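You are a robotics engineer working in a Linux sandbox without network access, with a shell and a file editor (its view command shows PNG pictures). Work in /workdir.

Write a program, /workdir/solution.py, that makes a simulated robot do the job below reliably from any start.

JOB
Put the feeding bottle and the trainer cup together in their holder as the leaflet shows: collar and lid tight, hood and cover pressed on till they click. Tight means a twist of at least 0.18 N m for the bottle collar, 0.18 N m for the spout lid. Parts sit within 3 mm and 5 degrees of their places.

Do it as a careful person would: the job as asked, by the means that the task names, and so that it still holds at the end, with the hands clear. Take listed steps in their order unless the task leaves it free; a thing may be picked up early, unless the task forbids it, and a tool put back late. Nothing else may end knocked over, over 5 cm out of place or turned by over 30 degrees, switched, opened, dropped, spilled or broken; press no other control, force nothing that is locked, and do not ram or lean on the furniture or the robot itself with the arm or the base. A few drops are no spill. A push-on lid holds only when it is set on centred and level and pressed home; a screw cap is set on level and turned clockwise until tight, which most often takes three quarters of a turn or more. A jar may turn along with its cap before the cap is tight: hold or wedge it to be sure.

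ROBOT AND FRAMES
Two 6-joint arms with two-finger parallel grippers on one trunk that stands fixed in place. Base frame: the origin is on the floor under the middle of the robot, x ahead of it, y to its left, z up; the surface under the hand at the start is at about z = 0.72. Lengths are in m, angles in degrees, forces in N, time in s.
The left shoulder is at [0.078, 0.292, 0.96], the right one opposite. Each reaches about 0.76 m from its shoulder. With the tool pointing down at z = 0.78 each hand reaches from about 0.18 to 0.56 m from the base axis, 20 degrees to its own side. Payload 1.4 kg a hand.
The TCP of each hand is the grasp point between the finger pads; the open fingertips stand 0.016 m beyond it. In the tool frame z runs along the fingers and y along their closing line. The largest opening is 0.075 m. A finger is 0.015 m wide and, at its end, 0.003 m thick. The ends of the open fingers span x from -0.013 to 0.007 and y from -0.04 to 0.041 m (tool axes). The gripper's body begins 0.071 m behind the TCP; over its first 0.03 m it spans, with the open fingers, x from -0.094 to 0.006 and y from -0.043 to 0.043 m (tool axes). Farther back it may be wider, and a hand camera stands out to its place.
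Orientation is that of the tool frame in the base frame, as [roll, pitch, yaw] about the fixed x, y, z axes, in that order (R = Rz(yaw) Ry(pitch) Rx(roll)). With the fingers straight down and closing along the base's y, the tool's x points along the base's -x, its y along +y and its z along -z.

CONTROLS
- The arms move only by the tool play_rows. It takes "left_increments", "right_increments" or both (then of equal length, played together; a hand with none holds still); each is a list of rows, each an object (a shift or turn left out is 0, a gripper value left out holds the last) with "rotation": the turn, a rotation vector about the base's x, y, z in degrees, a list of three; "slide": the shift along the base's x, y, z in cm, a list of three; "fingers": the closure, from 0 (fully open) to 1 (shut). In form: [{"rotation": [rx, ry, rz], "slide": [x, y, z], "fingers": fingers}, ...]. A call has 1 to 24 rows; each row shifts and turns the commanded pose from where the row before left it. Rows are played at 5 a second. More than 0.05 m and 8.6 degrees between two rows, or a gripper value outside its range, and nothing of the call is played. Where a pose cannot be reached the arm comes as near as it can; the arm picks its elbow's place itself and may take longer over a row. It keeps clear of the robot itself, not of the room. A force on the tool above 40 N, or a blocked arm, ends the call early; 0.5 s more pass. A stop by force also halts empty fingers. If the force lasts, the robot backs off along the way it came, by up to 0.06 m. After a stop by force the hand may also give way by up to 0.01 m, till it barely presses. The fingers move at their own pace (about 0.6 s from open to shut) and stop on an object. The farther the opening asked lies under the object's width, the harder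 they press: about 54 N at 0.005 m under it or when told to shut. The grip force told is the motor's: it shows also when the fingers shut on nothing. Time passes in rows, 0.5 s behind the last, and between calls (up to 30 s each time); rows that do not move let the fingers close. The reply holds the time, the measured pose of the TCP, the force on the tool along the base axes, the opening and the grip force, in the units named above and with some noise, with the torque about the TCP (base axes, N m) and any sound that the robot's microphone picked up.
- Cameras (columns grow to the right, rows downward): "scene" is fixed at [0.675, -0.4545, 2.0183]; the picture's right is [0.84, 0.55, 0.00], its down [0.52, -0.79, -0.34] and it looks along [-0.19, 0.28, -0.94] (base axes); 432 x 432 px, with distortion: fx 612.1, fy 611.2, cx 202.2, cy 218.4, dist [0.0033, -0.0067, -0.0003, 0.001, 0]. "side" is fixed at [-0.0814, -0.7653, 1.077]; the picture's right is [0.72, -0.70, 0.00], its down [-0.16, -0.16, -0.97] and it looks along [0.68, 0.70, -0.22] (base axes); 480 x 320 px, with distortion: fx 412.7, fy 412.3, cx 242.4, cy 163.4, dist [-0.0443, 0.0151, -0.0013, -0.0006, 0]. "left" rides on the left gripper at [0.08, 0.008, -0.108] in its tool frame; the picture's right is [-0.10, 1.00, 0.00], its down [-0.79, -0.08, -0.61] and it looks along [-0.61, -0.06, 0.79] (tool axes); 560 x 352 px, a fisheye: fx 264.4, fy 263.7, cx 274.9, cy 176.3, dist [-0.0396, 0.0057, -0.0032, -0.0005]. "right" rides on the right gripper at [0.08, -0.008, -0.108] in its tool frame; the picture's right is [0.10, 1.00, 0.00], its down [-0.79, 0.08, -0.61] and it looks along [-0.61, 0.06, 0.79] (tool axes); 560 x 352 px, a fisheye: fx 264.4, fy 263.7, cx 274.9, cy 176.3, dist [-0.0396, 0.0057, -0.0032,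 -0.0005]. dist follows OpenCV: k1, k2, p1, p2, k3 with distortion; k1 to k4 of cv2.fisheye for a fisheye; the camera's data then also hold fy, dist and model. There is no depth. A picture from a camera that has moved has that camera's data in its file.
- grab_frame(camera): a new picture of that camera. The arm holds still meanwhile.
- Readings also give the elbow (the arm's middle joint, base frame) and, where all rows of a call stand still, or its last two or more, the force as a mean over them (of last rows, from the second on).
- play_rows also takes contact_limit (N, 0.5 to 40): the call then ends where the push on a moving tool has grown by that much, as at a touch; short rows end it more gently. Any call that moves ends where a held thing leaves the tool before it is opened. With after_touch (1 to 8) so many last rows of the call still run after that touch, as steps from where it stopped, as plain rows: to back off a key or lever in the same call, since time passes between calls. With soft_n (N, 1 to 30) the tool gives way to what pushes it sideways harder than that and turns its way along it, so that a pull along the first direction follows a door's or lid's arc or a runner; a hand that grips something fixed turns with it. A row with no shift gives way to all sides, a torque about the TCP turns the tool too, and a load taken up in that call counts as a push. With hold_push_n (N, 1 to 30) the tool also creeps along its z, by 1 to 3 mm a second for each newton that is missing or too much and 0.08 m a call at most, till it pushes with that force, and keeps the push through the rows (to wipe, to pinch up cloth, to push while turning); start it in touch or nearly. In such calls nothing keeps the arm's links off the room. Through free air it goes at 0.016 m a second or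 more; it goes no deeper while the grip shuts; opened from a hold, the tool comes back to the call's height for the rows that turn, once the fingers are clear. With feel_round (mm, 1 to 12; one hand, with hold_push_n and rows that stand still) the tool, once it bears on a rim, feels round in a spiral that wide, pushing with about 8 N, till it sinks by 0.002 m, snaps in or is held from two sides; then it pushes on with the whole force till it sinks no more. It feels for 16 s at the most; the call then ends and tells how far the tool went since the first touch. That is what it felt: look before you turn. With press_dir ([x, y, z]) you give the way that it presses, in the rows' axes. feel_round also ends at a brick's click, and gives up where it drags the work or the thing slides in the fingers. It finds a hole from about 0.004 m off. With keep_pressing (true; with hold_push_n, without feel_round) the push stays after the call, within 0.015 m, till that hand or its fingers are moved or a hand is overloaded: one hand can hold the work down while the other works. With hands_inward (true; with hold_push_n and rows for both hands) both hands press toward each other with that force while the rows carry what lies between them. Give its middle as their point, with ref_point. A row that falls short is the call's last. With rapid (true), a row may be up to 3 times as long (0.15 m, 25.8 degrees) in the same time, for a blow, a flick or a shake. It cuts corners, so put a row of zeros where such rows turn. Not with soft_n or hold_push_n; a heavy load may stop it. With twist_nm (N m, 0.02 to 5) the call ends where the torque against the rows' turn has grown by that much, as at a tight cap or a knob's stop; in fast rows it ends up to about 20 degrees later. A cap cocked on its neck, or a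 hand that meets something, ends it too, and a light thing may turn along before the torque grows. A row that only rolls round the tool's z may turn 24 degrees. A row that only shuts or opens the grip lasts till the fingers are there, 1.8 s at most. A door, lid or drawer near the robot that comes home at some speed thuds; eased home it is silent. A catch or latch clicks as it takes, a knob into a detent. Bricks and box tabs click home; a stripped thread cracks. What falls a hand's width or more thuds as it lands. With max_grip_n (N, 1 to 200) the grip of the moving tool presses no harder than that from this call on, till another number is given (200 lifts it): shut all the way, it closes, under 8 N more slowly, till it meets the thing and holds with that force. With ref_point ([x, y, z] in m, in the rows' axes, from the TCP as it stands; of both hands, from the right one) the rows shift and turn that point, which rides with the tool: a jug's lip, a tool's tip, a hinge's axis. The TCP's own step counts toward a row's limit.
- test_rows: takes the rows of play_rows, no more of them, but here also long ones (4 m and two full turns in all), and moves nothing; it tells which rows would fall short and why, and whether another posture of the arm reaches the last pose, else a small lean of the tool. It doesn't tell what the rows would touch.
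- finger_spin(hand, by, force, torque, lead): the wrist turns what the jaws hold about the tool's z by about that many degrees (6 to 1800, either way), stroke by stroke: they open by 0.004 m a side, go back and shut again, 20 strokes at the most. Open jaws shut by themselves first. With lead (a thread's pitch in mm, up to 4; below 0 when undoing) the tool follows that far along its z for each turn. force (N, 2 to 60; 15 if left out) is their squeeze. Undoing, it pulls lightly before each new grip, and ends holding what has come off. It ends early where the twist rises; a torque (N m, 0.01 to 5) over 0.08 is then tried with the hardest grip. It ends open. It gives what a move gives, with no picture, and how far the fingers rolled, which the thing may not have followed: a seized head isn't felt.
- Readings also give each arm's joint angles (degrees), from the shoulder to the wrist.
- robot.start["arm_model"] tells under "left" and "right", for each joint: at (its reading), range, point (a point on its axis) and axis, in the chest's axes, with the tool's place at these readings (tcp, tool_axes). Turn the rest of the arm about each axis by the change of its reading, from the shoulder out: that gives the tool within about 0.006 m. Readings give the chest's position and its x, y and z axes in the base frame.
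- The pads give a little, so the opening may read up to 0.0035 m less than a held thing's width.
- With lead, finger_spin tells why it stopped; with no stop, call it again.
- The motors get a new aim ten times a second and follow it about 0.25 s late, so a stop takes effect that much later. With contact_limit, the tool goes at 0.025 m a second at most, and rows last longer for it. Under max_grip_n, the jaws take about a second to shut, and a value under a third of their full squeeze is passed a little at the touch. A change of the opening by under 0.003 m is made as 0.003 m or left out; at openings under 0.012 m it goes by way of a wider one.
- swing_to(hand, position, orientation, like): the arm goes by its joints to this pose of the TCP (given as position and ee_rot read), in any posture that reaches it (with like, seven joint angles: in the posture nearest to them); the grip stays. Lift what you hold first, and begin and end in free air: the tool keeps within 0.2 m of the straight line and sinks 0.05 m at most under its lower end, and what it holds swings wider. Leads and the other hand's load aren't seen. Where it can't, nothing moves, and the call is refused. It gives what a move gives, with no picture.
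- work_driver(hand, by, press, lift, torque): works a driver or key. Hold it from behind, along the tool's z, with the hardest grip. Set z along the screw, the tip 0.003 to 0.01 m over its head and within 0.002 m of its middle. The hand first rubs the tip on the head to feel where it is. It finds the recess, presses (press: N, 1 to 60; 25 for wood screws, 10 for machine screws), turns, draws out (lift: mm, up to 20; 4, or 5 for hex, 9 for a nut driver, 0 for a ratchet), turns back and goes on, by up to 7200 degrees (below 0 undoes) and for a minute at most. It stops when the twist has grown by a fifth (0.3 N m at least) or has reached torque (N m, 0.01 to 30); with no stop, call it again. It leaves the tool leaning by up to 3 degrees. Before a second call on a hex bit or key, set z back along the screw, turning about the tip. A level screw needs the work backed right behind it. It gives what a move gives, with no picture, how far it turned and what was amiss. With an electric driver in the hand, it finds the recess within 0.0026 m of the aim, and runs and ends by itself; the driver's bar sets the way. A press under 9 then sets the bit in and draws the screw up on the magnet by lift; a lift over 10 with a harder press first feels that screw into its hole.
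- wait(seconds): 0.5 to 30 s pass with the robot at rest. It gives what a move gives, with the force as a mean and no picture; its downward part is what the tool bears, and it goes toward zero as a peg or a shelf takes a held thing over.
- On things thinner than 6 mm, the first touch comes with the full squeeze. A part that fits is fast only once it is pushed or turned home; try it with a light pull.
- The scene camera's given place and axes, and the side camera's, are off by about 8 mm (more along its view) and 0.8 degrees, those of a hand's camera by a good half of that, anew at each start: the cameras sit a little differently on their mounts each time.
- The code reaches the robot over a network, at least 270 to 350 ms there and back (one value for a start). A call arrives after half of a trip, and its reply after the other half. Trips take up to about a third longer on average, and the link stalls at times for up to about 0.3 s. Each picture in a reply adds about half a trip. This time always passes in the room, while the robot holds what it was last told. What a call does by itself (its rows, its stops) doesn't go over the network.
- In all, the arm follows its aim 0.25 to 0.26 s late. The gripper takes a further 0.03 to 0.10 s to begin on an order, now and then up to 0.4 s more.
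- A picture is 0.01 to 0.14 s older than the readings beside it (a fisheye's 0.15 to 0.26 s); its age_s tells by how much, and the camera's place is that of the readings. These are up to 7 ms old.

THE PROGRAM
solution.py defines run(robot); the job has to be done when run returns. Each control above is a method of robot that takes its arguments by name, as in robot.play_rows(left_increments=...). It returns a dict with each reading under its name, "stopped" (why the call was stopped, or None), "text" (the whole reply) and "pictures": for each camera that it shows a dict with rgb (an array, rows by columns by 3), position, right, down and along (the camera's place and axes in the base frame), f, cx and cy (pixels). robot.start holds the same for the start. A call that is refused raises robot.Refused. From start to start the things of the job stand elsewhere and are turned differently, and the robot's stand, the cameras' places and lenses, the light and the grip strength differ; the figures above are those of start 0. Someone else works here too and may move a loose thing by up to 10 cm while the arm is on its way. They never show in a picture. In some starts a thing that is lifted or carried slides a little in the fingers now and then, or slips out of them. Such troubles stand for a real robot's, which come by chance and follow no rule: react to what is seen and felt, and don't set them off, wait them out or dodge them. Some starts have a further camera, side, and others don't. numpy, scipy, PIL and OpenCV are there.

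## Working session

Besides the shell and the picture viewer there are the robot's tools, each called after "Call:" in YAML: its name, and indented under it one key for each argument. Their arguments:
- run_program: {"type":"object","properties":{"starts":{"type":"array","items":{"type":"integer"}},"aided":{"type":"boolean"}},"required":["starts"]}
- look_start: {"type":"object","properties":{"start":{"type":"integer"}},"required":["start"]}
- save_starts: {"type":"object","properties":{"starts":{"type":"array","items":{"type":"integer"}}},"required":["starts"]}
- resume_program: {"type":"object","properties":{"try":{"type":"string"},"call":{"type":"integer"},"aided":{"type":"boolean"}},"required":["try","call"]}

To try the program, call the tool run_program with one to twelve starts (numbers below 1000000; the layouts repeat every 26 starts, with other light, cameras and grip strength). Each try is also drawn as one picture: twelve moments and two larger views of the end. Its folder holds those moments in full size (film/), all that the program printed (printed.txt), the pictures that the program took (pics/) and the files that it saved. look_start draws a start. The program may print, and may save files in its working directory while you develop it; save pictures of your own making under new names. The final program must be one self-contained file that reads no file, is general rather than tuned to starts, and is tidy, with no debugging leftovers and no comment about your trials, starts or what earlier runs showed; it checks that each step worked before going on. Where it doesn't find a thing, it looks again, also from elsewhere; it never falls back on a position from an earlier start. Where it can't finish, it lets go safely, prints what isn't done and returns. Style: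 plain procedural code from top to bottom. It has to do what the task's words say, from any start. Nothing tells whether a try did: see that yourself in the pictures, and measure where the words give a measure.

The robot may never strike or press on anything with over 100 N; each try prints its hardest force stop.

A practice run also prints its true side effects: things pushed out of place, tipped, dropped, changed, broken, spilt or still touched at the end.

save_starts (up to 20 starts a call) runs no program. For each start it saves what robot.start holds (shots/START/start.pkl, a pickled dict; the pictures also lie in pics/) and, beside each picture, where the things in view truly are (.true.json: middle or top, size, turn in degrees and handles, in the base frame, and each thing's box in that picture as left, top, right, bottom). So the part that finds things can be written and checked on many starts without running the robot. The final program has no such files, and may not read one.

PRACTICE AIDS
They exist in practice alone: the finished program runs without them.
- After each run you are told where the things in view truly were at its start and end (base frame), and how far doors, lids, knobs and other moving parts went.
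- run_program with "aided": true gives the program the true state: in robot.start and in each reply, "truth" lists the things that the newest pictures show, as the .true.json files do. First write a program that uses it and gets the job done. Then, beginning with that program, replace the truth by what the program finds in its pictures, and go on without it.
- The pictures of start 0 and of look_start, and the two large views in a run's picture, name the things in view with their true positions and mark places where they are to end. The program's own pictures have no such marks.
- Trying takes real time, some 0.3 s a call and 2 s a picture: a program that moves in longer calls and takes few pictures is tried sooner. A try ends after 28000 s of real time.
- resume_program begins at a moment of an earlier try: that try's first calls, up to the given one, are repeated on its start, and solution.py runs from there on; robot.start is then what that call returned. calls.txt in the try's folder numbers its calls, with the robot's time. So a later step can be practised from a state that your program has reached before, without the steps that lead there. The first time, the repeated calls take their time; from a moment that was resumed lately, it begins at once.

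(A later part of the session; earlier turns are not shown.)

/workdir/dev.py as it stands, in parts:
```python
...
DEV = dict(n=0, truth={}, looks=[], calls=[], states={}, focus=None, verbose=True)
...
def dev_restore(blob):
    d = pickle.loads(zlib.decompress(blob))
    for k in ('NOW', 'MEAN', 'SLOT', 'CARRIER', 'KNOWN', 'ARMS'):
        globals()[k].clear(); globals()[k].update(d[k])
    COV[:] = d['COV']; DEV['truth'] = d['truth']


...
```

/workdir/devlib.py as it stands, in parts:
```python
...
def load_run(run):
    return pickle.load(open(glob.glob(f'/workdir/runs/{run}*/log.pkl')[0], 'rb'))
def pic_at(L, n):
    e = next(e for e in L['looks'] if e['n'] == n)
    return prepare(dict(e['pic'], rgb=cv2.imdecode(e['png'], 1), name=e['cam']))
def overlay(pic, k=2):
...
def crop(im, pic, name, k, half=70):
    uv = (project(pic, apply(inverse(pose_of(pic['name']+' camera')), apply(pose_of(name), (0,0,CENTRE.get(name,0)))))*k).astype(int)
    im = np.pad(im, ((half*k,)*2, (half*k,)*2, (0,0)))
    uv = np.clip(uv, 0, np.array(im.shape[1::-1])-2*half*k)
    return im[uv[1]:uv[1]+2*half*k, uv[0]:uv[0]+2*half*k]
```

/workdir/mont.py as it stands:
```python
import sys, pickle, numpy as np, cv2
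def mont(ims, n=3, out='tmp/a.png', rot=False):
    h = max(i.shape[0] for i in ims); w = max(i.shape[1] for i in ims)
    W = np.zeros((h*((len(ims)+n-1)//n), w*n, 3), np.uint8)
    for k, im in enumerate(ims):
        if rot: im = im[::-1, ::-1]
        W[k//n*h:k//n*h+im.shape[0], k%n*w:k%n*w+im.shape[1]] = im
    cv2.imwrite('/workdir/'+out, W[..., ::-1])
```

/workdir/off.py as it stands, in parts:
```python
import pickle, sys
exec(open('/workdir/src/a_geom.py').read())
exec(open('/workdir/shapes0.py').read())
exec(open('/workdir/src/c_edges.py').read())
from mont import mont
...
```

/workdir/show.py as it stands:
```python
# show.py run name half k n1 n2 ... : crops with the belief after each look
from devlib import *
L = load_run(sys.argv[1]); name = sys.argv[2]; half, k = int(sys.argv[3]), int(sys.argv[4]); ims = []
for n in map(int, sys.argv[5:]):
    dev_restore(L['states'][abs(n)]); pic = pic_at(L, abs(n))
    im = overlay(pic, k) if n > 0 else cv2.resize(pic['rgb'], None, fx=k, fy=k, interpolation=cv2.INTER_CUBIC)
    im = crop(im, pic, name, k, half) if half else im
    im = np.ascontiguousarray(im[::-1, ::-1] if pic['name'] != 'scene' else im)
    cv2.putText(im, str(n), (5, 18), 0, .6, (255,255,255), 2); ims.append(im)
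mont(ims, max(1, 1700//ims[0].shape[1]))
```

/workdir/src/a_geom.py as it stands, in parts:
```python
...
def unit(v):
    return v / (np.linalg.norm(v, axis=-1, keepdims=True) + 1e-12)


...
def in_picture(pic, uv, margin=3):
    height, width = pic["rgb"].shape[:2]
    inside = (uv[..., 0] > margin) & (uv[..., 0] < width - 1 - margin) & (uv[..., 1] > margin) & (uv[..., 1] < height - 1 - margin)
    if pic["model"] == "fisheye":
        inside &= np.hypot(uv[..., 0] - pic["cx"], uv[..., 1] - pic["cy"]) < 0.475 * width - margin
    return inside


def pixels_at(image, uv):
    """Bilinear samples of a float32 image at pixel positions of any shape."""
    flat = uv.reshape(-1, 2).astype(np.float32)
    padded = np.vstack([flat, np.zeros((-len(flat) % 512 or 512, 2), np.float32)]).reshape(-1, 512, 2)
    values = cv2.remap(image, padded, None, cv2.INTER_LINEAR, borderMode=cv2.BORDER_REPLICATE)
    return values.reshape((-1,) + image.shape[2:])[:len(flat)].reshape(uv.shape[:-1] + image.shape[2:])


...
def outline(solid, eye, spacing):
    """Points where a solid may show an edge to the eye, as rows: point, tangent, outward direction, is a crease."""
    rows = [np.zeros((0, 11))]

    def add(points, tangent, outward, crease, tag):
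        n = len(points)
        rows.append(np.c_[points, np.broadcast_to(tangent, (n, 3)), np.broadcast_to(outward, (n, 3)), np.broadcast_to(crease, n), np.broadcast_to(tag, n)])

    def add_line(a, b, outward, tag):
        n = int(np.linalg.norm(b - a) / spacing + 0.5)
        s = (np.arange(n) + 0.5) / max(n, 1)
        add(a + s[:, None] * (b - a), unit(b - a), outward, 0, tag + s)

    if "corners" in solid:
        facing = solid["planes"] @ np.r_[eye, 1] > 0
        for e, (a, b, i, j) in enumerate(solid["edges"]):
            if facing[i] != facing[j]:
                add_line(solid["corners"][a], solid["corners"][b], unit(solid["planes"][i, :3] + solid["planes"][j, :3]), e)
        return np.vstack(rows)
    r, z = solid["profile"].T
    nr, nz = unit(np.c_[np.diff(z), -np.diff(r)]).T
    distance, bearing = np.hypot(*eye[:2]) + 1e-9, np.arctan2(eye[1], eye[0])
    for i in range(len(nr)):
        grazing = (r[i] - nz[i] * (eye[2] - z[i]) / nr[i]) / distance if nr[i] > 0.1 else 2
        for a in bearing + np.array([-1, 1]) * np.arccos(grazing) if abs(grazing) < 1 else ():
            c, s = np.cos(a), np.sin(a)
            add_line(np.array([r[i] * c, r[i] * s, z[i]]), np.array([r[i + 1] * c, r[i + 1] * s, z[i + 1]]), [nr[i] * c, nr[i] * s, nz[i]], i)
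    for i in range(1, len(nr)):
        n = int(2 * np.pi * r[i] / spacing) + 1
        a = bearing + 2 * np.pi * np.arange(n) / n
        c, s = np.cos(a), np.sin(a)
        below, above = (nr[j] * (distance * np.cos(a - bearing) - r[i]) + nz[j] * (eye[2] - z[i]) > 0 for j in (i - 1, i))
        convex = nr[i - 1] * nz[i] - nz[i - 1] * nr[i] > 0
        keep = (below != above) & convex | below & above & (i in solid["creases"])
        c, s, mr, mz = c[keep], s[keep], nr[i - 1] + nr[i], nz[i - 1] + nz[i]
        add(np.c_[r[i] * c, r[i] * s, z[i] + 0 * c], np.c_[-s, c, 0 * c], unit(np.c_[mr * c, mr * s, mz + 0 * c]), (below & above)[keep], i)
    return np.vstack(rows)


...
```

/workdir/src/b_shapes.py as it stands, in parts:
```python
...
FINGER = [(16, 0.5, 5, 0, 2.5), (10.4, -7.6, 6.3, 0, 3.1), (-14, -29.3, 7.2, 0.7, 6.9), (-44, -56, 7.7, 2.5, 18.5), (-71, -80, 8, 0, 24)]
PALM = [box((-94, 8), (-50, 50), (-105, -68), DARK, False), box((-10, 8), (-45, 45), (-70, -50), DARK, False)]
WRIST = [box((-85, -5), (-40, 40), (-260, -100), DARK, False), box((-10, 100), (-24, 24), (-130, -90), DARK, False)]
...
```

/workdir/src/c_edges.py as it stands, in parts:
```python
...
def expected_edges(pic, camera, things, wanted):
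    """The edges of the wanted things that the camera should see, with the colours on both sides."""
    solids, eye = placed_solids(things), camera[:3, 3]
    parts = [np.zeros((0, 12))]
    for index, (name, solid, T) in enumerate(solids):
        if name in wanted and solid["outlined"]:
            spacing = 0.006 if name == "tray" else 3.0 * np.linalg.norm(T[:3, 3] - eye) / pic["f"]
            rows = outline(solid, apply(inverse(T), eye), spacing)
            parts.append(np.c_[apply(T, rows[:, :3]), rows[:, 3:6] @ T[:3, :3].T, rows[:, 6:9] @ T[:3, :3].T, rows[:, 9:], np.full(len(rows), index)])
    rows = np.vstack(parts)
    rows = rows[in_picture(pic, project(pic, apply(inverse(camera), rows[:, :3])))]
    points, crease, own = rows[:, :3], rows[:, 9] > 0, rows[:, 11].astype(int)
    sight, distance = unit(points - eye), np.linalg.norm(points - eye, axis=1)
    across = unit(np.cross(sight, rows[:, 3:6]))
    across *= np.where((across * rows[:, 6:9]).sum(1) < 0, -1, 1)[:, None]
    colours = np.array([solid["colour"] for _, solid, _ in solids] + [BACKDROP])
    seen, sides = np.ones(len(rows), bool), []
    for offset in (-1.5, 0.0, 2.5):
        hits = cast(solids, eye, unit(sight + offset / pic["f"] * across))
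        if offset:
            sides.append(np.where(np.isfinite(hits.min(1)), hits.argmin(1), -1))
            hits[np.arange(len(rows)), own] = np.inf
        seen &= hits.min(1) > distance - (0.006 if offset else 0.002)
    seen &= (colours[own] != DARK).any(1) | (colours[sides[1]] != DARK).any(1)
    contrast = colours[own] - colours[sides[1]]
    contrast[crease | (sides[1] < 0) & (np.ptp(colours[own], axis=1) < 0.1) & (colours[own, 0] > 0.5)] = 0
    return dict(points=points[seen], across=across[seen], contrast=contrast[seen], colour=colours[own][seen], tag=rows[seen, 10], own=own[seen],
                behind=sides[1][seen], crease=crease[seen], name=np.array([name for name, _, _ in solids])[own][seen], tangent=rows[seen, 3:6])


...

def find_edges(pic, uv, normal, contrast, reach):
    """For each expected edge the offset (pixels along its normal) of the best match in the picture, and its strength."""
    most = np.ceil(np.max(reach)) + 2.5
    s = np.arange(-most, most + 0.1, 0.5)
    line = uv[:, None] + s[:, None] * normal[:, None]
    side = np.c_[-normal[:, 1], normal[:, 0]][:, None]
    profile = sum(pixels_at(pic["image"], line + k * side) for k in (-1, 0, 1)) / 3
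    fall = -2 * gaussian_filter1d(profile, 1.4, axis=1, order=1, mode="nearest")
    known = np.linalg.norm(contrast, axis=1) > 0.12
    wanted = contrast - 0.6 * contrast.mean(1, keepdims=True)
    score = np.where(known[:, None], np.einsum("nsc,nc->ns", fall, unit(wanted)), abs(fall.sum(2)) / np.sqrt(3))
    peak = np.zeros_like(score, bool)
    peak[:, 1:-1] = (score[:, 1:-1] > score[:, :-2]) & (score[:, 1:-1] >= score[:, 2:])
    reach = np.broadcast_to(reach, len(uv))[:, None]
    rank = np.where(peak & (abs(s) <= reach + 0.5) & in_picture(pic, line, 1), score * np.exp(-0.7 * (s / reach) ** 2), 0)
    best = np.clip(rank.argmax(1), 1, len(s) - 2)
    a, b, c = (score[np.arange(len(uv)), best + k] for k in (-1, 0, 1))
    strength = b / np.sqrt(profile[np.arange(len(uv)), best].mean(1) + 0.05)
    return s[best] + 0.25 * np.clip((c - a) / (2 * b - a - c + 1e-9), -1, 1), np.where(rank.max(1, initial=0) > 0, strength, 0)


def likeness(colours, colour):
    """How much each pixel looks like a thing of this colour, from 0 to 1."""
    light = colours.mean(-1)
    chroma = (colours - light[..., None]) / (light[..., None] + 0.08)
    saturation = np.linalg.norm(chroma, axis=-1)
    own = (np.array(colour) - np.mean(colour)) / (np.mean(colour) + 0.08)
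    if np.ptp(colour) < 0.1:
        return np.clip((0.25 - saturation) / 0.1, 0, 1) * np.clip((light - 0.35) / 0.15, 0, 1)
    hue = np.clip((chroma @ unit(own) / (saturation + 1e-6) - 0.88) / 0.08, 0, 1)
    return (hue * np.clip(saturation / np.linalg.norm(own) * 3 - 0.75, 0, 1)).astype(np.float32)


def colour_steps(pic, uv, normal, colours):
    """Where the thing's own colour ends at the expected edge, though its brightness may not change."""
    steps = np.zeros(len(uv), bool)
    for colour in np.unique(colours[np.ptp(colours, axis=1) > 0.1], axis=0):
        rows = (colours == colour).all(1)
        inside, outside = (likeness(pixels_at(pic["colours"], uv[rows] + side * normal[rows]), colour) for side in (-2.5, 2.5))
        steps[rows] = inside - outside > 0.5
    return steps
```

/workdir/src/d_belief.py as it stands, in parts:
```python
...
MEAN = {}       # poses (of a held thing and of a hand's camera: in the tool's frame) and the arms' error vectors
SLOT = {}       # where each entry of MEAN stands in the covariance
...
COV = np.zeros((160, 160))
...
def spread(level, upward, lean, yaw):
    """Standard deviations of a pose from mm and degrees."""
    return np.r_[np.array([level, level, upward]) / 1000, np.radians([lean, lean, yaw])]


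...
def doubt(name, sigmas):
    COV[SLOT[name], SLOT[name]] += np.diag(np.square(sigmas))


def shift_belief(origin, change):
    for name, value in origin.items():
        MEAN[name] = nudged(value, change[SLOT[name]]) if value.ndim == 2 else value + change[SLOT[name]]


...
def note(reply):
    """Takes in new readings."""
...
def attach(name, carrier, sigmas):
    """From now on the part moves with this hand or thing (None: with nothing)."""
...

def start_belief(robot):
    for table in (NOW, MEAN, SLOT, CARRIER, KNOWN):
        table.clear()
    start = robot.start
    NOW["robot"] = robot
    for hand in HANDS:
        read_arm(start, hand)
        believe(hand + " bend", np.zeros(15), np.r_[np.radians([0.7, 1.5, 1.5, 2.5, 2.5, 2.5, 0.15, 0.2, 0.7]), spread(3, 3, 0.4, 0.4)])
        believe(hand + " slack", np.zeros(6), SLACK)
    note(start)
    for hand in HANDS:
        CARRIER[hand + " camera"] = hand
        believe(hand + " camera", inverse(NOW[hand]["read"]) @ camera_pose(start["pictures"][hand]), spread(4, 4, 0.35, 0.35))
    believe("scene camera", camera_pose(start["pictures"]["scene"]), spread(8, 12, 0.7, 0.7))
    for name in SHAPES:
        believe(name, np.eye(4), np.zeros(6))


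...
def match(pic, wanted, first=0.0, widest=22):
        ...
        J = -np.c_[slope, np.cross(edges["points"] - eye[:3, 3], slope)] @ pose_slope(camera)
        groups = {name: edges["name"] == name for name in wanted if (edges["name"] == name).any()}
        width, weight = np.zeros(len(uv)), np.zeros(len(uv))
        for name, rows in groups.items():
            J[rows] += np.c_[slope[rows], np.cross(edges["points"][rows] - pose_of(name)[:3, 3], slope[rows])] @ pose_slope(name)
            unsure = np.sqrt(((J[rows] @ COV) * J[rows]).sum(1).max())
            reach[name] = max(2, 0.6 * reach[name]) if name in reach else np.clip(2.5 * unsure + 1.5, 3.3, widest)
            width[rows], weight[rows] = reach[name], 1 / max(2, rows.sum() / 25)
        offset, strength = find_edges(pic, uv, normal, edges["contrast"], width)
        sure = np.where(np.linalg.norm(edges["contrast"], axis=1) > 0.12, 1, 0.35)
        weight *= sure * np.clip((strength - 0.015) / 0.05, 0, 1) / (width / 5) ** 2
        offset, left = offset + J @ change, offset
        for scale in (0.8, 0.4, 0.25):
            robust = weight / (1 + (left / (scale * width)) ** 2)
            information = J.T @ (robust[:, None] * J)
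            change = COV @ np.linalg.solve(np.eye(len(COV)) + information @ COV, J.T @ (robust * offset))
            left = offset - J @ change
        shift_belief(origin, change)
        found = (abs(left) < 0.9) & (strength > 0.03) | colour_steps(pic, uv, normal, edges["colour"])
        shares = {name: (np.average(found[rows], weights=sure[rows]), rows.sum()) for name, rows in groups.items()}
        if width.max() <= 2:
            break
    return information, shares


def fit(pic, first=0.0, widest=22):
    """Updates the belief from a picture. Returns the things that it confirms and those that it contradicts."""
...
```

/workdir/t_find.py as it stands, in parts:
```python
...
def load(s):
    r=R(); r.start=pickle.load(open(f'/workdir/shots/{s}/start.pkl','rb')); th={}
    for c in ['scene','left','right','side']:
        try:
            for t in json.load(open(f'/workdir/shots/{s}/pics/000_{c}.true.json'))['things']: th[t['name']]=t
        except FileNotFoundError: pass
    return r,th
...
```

```bash
cd /workdir; python3 - <<'EOF'
from devlib import *
seen=set()
for r in sorted(glob.glob('runs/*/log.pkl')):
    L=pickle.load(open(r,'rb'))
    if not isinstance(L, dict): continue
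    for c in L.get('calls',[]):
        t=c['reply'].get('text','')
        for line in t.split('\n'):
            k=re.sub(r'[-\d.]+','#',line)[:40]
            if k not in seen:
                seen.add(k); print(r[5:8], c.get('name'), '|', line[:260])
print(list(L['calls'][-1]['reply'].keys()))
print(np.degrees(pickle.loads(zlib.decompress(L['states'][5]))['ARMS']['left']['range']))
EOF
```

```text
009 play_rows | time_s: 2.5
009 play_rows | left_position: [0.2878, 0.4206, 0.9716]
009 play_rows | left_ee_rot: [-179.9, 9.1, -179.9]
009 play_rows | left_wrist_force: [-1.1, -2.8, -2.1]
009 play_rows | left_torque: [0.06, 0.0, 0.02]
009 play_rows | left_opening: 0.075
009 play_rows | left_grasp_force: 0.1
009 play_rows | left_joint angles: [-26.2, -2.1, 0.0, 107.7, 66.3, 85.9, -25.9]
009 play_rows | left_elbow: [0.0691, 0.3052, 1.2241]
009 play_rows | right_position: [0.3126, -0.1123, 0.941]
009 play_rows | right_ee_rot: [179.5, -0.2, -179.6]
009 play_rows | right_wrist_force: [-0.2, -0.2, -1.1]
009 play_rows | right_torque: [0.01, -0.02, -0.02]
009 play_rows | right_opening: 0.075
009 play_rows | right_grasp_force: 0.1
009 play_rows | right_joint angles: [32.1, 17.7, 0.0, 93.0, 69.2, 89.5, 31.7]
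009 play_rows | right_elbow: [0.1449, -0.247, 1.2119]
009 play_rows | left joints allow a turn about the tool's z of: [90.0, -150.0]
009 play_rows | chest position: [-0.0, 0.0001, 0.96]
009 play_rows | chest axes: [[1.0, 0.0, 0.0], [0.0, 1.0, 0.0], [0.0, 0.0, 1.0]]
009 play_rows | right joints allow a turn about the tool's z of: [150.0, -90.0]
009 play_rows | left_mean force: [2.49, -1.81, 0.64]
009 play_rows | right_mean force: [-0.51, 0.75, -0.3]
010 grab_frame | taken
010 play_rows | stopped in row 4 (left hand): the force on the tool changed by as much as was asked; the commanded pose now lies on the row's line, as far along as the tool got
['stopped', 'text', 'time_s', 'left_position', 'left_ee_rot', 'left_wrist_force', 'left_torque', 'left_opening', 'left_grasp_force', 'left_joint angles', 'left_elbow', 'right_position', 'right_ee_rot', 'right_wrist_force', 'right_torque', 'right_opening', 'right_grasp_force', 'right_joint angles', 'right_elbow', "right joints allow a turn about the tool's z of", 'chest position', 'chest axes', 'truth']
[[-148.  173.]
 [ -88.  118.]
 [   2.  175.]
 [ -88.   88.]
 [   2.  178.]
 [-118.  118.]]
```

```bash
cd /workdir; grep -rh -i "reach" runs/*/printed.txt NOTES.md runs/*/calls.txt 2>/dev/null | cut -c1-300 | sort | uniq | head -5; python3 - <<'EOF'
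from devlib import *
L=load_run('011')
for n in range(117,146):
    c=[c for c in L['calls'] if c['n']==n][0]
    if c['name']=='grab_frame': print(n, end=' ')
print([e['n'] for e in L['looks']])
EOF
grep -n "==" runs/011_start26/printed.txt
```

```text
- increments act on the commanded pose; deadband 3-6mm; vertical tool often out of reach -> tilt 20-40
117 121 124 130 136 138 140 142 [3, 5, 7, 12, 14, 19, 22, 27, 29, 31, 35, 41, 45, 51, 53, 55, 57, 62, 67, 69, 71, 73, 78, 84, 90, 96, 98, 100, 102, 104, 108, 110, 113, 115, 117, 121, 124, 130, 136, 138, 140, 142, 147, 150, 153, 155, 157, 161, 167, 171, 177, 180, 182]
1:== #0 survey
2:== #16 do_step bottle
4:== #16 pick bottle left 22 -15.0
25:== #31 set_down bottle left -14.999833733206517
53:== #53 release bottle left
60:== #57 do_step vent
62:== #57 pick vent left 38 -45.0
89:== #73 set_down vent left 15.007678032544607
129:== #100 release vent left
138:== #104 do_step teat
140:== #104 pick teat left 22 0.0
164:== #117 set_down teat left -29.999915476902675
196:== #138 release teat left
205:== #142 do_step collar
207:== #142 pick collar left 22 -15.0
233:== #157 set_down collar left -15.00101510074444
```

```bash
cd /workdir; python3 show.py 011 teat 55 3 -113 -115 -117 -121 -136 113 115 117 121 136 -138 -140 -142 140 142
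```

```text
(no output)
```

View /workdir/tmp/a.png

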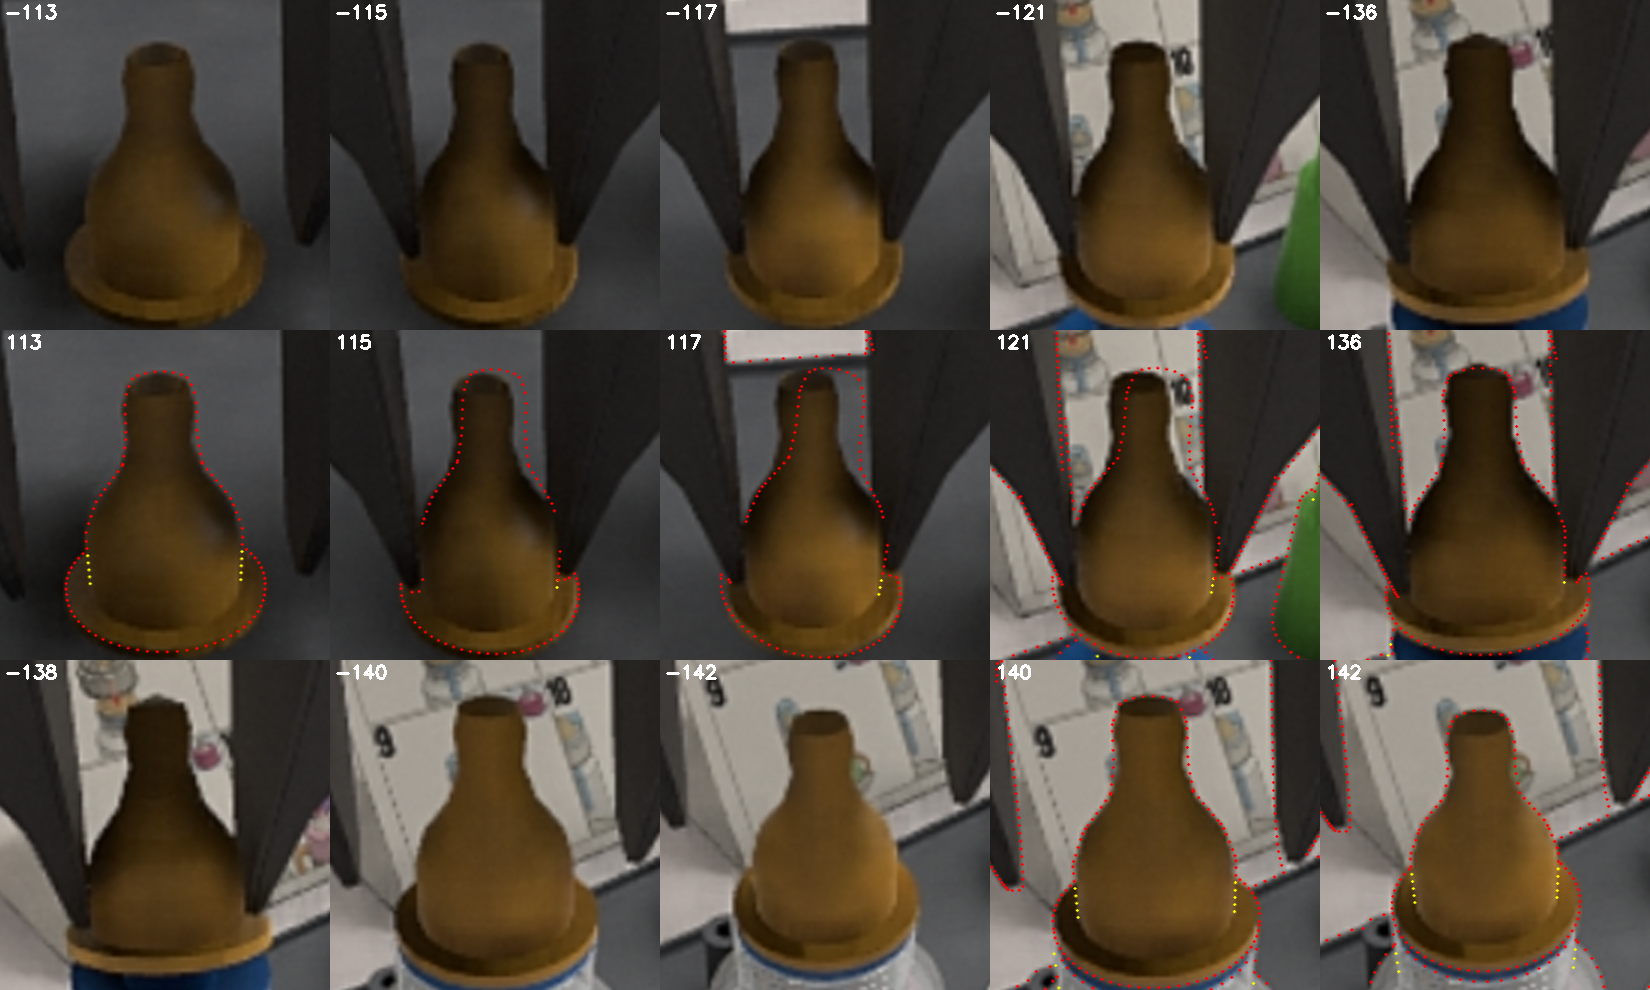

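```bash
cd /workdir; python3 - <<'EOF'
p='src/c_edges.py'; s=open(p).read()
a=s.index('def find_edges(')
s=s[:a]+'''def likeness(colours, colour):
    """How much each pixel looks like a thing of this colour, from 0 to 1."""
    light = colours.mean(-1)
    chroma = (colours - light[..., None]) / (light[..., None] + 0.08)
    saturation = np.linalg.norm(chroma, axis=-1)
    own = (np.array(colour) - np.mean(colour)) / (np.mean(colour) + 0.08)
    if np.ptp(colour) < 0.1:
        return np.clip((0.25 - saturation) / 0.1, 0, 1) * np.clip((light - 0.35) / 0.15, 0, 1)
    hue = np.clip((chroma @ unit(own) / (saturation + 1e-6) - 0.88) / 0.08, 0, 1)
    return (hue * np.clip(saturation / np.linalg.norm(own) * 3 - 0.75, 0, 1)).astype(np.float32)


def colour_ends(pic, line, colours):
    """How clearly each thing's own colour ends at each point of its line, be it in light or in shadow."""
    ends = np.zeros(line.shape[:2])
    for colour in np.unique(colours[np.ptp(colours, axis=1) > 0.1], axis=0):
        rows = (colours == colour).all(1)
        own = likeness(pixels_at(pic["colours"], line[rows]), colour)
        ends[rows, 5:-5] = np.clip(own[:, :-10] - own[:, 10:], 0, 1)
    return ends


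def find_edges(pic, uv, normal, edges, reach):
    """For each expected edge: the offset (pixels along its normal) of the best match in the picture, its strength,
    and whether the thing's colour ends where it is expected to."""
    most = np.ceil(np.max(reach)) + 3.5
    s = np.arange(-most, most + 0.1, 0.5)
    line = uv[:, None] + s[:, None] * normal[:, None]
    side = np.c_[-normal[:, 1], normal[:, 0]][:, None]
    profile = sum(pixels_at(pic["image"], line + k * side) for k in (-1, 0, 1)) / 3
    fall = -2 * gaussian_filter1d(profile, 1.4, axis=1, order=1, mode="nearest")
    contrast, ends = edges["contrast"], colour_ends(pic, line, edges["colour"])
    known = np.linalg.norm(contrast, axis=1) > 0.12
    wanted = contrast - 0.6 * contrast.mean(1, keepdims=True)
    score = np.where(known[:, None], np.einsum("nsc,nc->ns", fall, unit(wanted)), abs(fall.sum(2)) / np.sqrt(3))
    score = np.maximum(score, np.linalg.norm(fall, axis=2) * np.clip(2 * ends - 0.4, 0, 1))
    score *= np.where(known & (ends.max(1) > 0.6), 0.3 + 0.7 * np.clip(2 * ends, 0, 1).T, 1).T
    peak = np.zeros_like(score, bool)
    peak[:, 1:-1] = (score[:, 1:-1] > score[:, :-2]) & (score[:, 1:-1] >= score[:, 2:])
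    reach = np.broadcast_to(reach, len(uv))[:, None]
    rank = np.where(peak & (abs(s) <= reach + 0.5) & in_picture(pic, line, 1), score * np.exp(-0.7 * (s / reach) ** 2), 0)
    best = np.clip(rank.argmax(1), 1, len(s) - 2)
    a, b, c = (score[np.arange(len(uv)), best + k] for k in (-1, 0, 1))
    strength = b / np.sqrt(profile[np.arange(len(uv)), best].mean(1) + 0.05)
    offset = s[best] + 0.25 * np.clip((c - a) / (2 * b - a - c + 1e-9), -1, 1)
    return offset, np.where(rank.max(1, initial=0) > 0, strength, 0), ends[:, len(s) // 2] > 0.5
'''
s=s.replace('''parts = [np.zeros((0, 12))]''','''parts = [np.zeros((0, 11))]''').replace("rows[:, 11].astype(int)","rows[:, 10].astype(int)").replace(" tag=rows[seen, 10], own=own[seen],\n                behind=sides[1][seen], crease=crease[seen], name=","\n                name=")
open(p,'w').write(s)

p='src/a_geom.py'; s=open(p).read()
s=s.replace("rows = [np.zeros((0, 11))]","rows = [np.zeros((0, 10))]").replace("def add(points, tangent, outward, crease, tag):","def add(points, tangent, outward, crease):")
s=s.replace(", np.broadcast_to(crease, n), np.broadcast_to(tag, n)])",", np.broadcast_to(crease, n)])").replace("def add_line(a, b, outward, tag):","def add_line(a, b, outward):").replace("outward, 0, tag + s)","outward, 0)")
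s=s.replace("for e, (a, b, i, j) in enumerate(solid[\"edges\"]):","for a, b, i, j in solid[\"edges\"]:").replace("solid[\"planes\"][j, :3]), e)","solid[\"planes\"][j, :3]))").replace("nr[i] * s, nz[i]], i)","nr[i] * s, nz[i]])").replace("(below & above)[keep], i)","(below & above)[keep])")
open(p,'w').write(s)

p='src/d_belief.py'; s=open(p).read()
s=s.replace('offset, strength = find_edges(pic, uv, normal, edges["contrast"], width)','offset, strength, colour_fits = find_edges(pic, uv, normal, edges, width)')
s=s.replace('| colour_steps(pic, uv, normal, edges["colour"])','| colour_fits')
s=s.replace('''def start_belief(robot):''','''def impose(name, slope, miss, sigmas):
    """Takes in what must hold for a part's pose on its carrier: slope @ its change = miss."""
    H = np.zeros((len(miss), len(COV)))
    H[:, SLOT[name]] = slope
    gain = COV @ H.T @ inverse(H @ COV @ H.T + np.diag(np.square(sigmas)))
    shift_belief(dict(MEAN), gain @ miss)
    COV[:] -= gain @ H @ COV


def centre_in_fingers(name):
    """A round part that is gripped stands midway between the fingers and square to their closing line."""
    centre, axis = MEAN[name][:3, 3], MEAN[name][:3, 2]
    closing, to_pads = np.array([0.0, 1.0, 0.0]), axis * (axis @ (PADS - centre))
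    slope = [np.r_[closing, np.cross(to_pads, closing)], np.r_[0, 0, 0, np.cross(axis, closing)]]
    impose(name, slope, -np.array([(centre + to_pads)[1], axis[1]]), [0.0005, np.radians(0.7)])


def loosen(name, slide, pivot):
    """A gripped part may have slid along the pads (mm) or pivoted about the closing line (degrees)."""
    closing = np.array([0.0, 1.0, 0.0])
    swing = np.radians(pivot) * np.r_[np.cross(closing, MEAN[name][:3, 3] - PADS), closing]
    COV[SLOT[name], SLOT[name]] += np.outer(swing, swing)
    doubt(name, np.r_[slide / 1000 * np.array([1, 0.1, 1]), np.radians([0.1, 0, 0.1])])


def start_belief(robot):''')
open(p,'w').write(s)
p='src/b_shapes.py'; s=open(p).read()
s=s.replace("PALM = [","PADS = np.array([0.0, 0.0, 0.008])\nPALM = [")
open(p,'w').write(s)
EOF
cat > t5.py <<'EOF'
from devlib import *
L = load_run('011')
dev_restore(L['states'][113]); DEV['verbose']=True; DEV['focus']='teat'
calls = {c['n']: c for c in L['calls']}
ims=[]
for n in range(114, 137):
    c = calls[n]; DEV['n']=n
    for t in c['reply'].get('truth') or []: DEV['truth'][t['name']] = dict(t, n=n)
    if c['name']=='grab_frame':
        loosen('teat', *((2.5, 4) if n == 121 else (.5, 1)))
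        pic = pic_at(L, n); fit(pic); ims.append(np.ascontiguousarray(crop(overlay(pic,3), pic, 'teat', 3, 55)[::-1,::-1]))
    else: note(c['reply'])
    if n == 114: attach('teat', 'left', spread(1,1,1,1)); doubt('teat', np.r_[0, .003, 0, 0,0,0]); centre_in_fingers('teat')
mont(ims, 3)
EOF
python3 t5.py
```

```text
 #115 fit left unconfirmed:['vent'] bad:[]
       teat true[-20. 145.   0.] yaw-90.0 tilt0 err[ 1.    0.46 -0.8 ] lean0.7 on left
       vent true[-1. 52. 55.] yaw-75.0 tilt0 err[-0.14 -0.11  0.13] lean2.0 on bottle
 #117 fit left unconfirmed:['vent'] bad:[]
       teat true[-18. 144.  22.] yaw-90.0 tilt0 err[-0.81  0.4  -0.8 ] lean0.6 on left
       vent true[-1. 52. 55.] yaw-75.0 tilt0 err[-0.59 -0.14  0.19] lean1.9 on bottle
 #121 fit left unconfirmed:[] bad:[]
       teat true[  4.  52. 156.] yaw-119.0 tilt7 err[-1.93  1.69  0.46] lean7.5 on left
       vent true[-1. 52. 55.] yaw-75.0 tilt0 err[-0.27 -0.26  0.21] lean1.9 on bottle
 #124 fit left unconfirmed:[] bad:[]
       teat true[  1.  50. 147.] yaw-118.0 tilt7 err[-2.65  1.65  0.89] lean7.4 on left
       vent true[-1. 52. 55.] yaw-75.0 tilt0 err[-0.1  -0.3   0.22] lean1.9 on bottle
 #130 fit left unconfirmed:[] bad:[]
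       teat true[  2.  51. 153.] yaw-118.0 tilt4 err[-2.54  1.72  0.47] lean2.3 on left
       vent true[-1. 52. 55.] yaw-75.0 tilt0 err[-0.07 -0.31  0.22] lean1.9 on bottle
 #136 fit left unconfirmed:[] bad:[]
       teat true[  4.  48. 142.] yaw-119.0 tilt13 err[-3.14  2.62  1.02] lean3.6 on left
       vent true[-1. 51. 56.] yaw-74.0 tilt0 err[ 0.1   0.57 -0.76] lean1.9 on bottle
```

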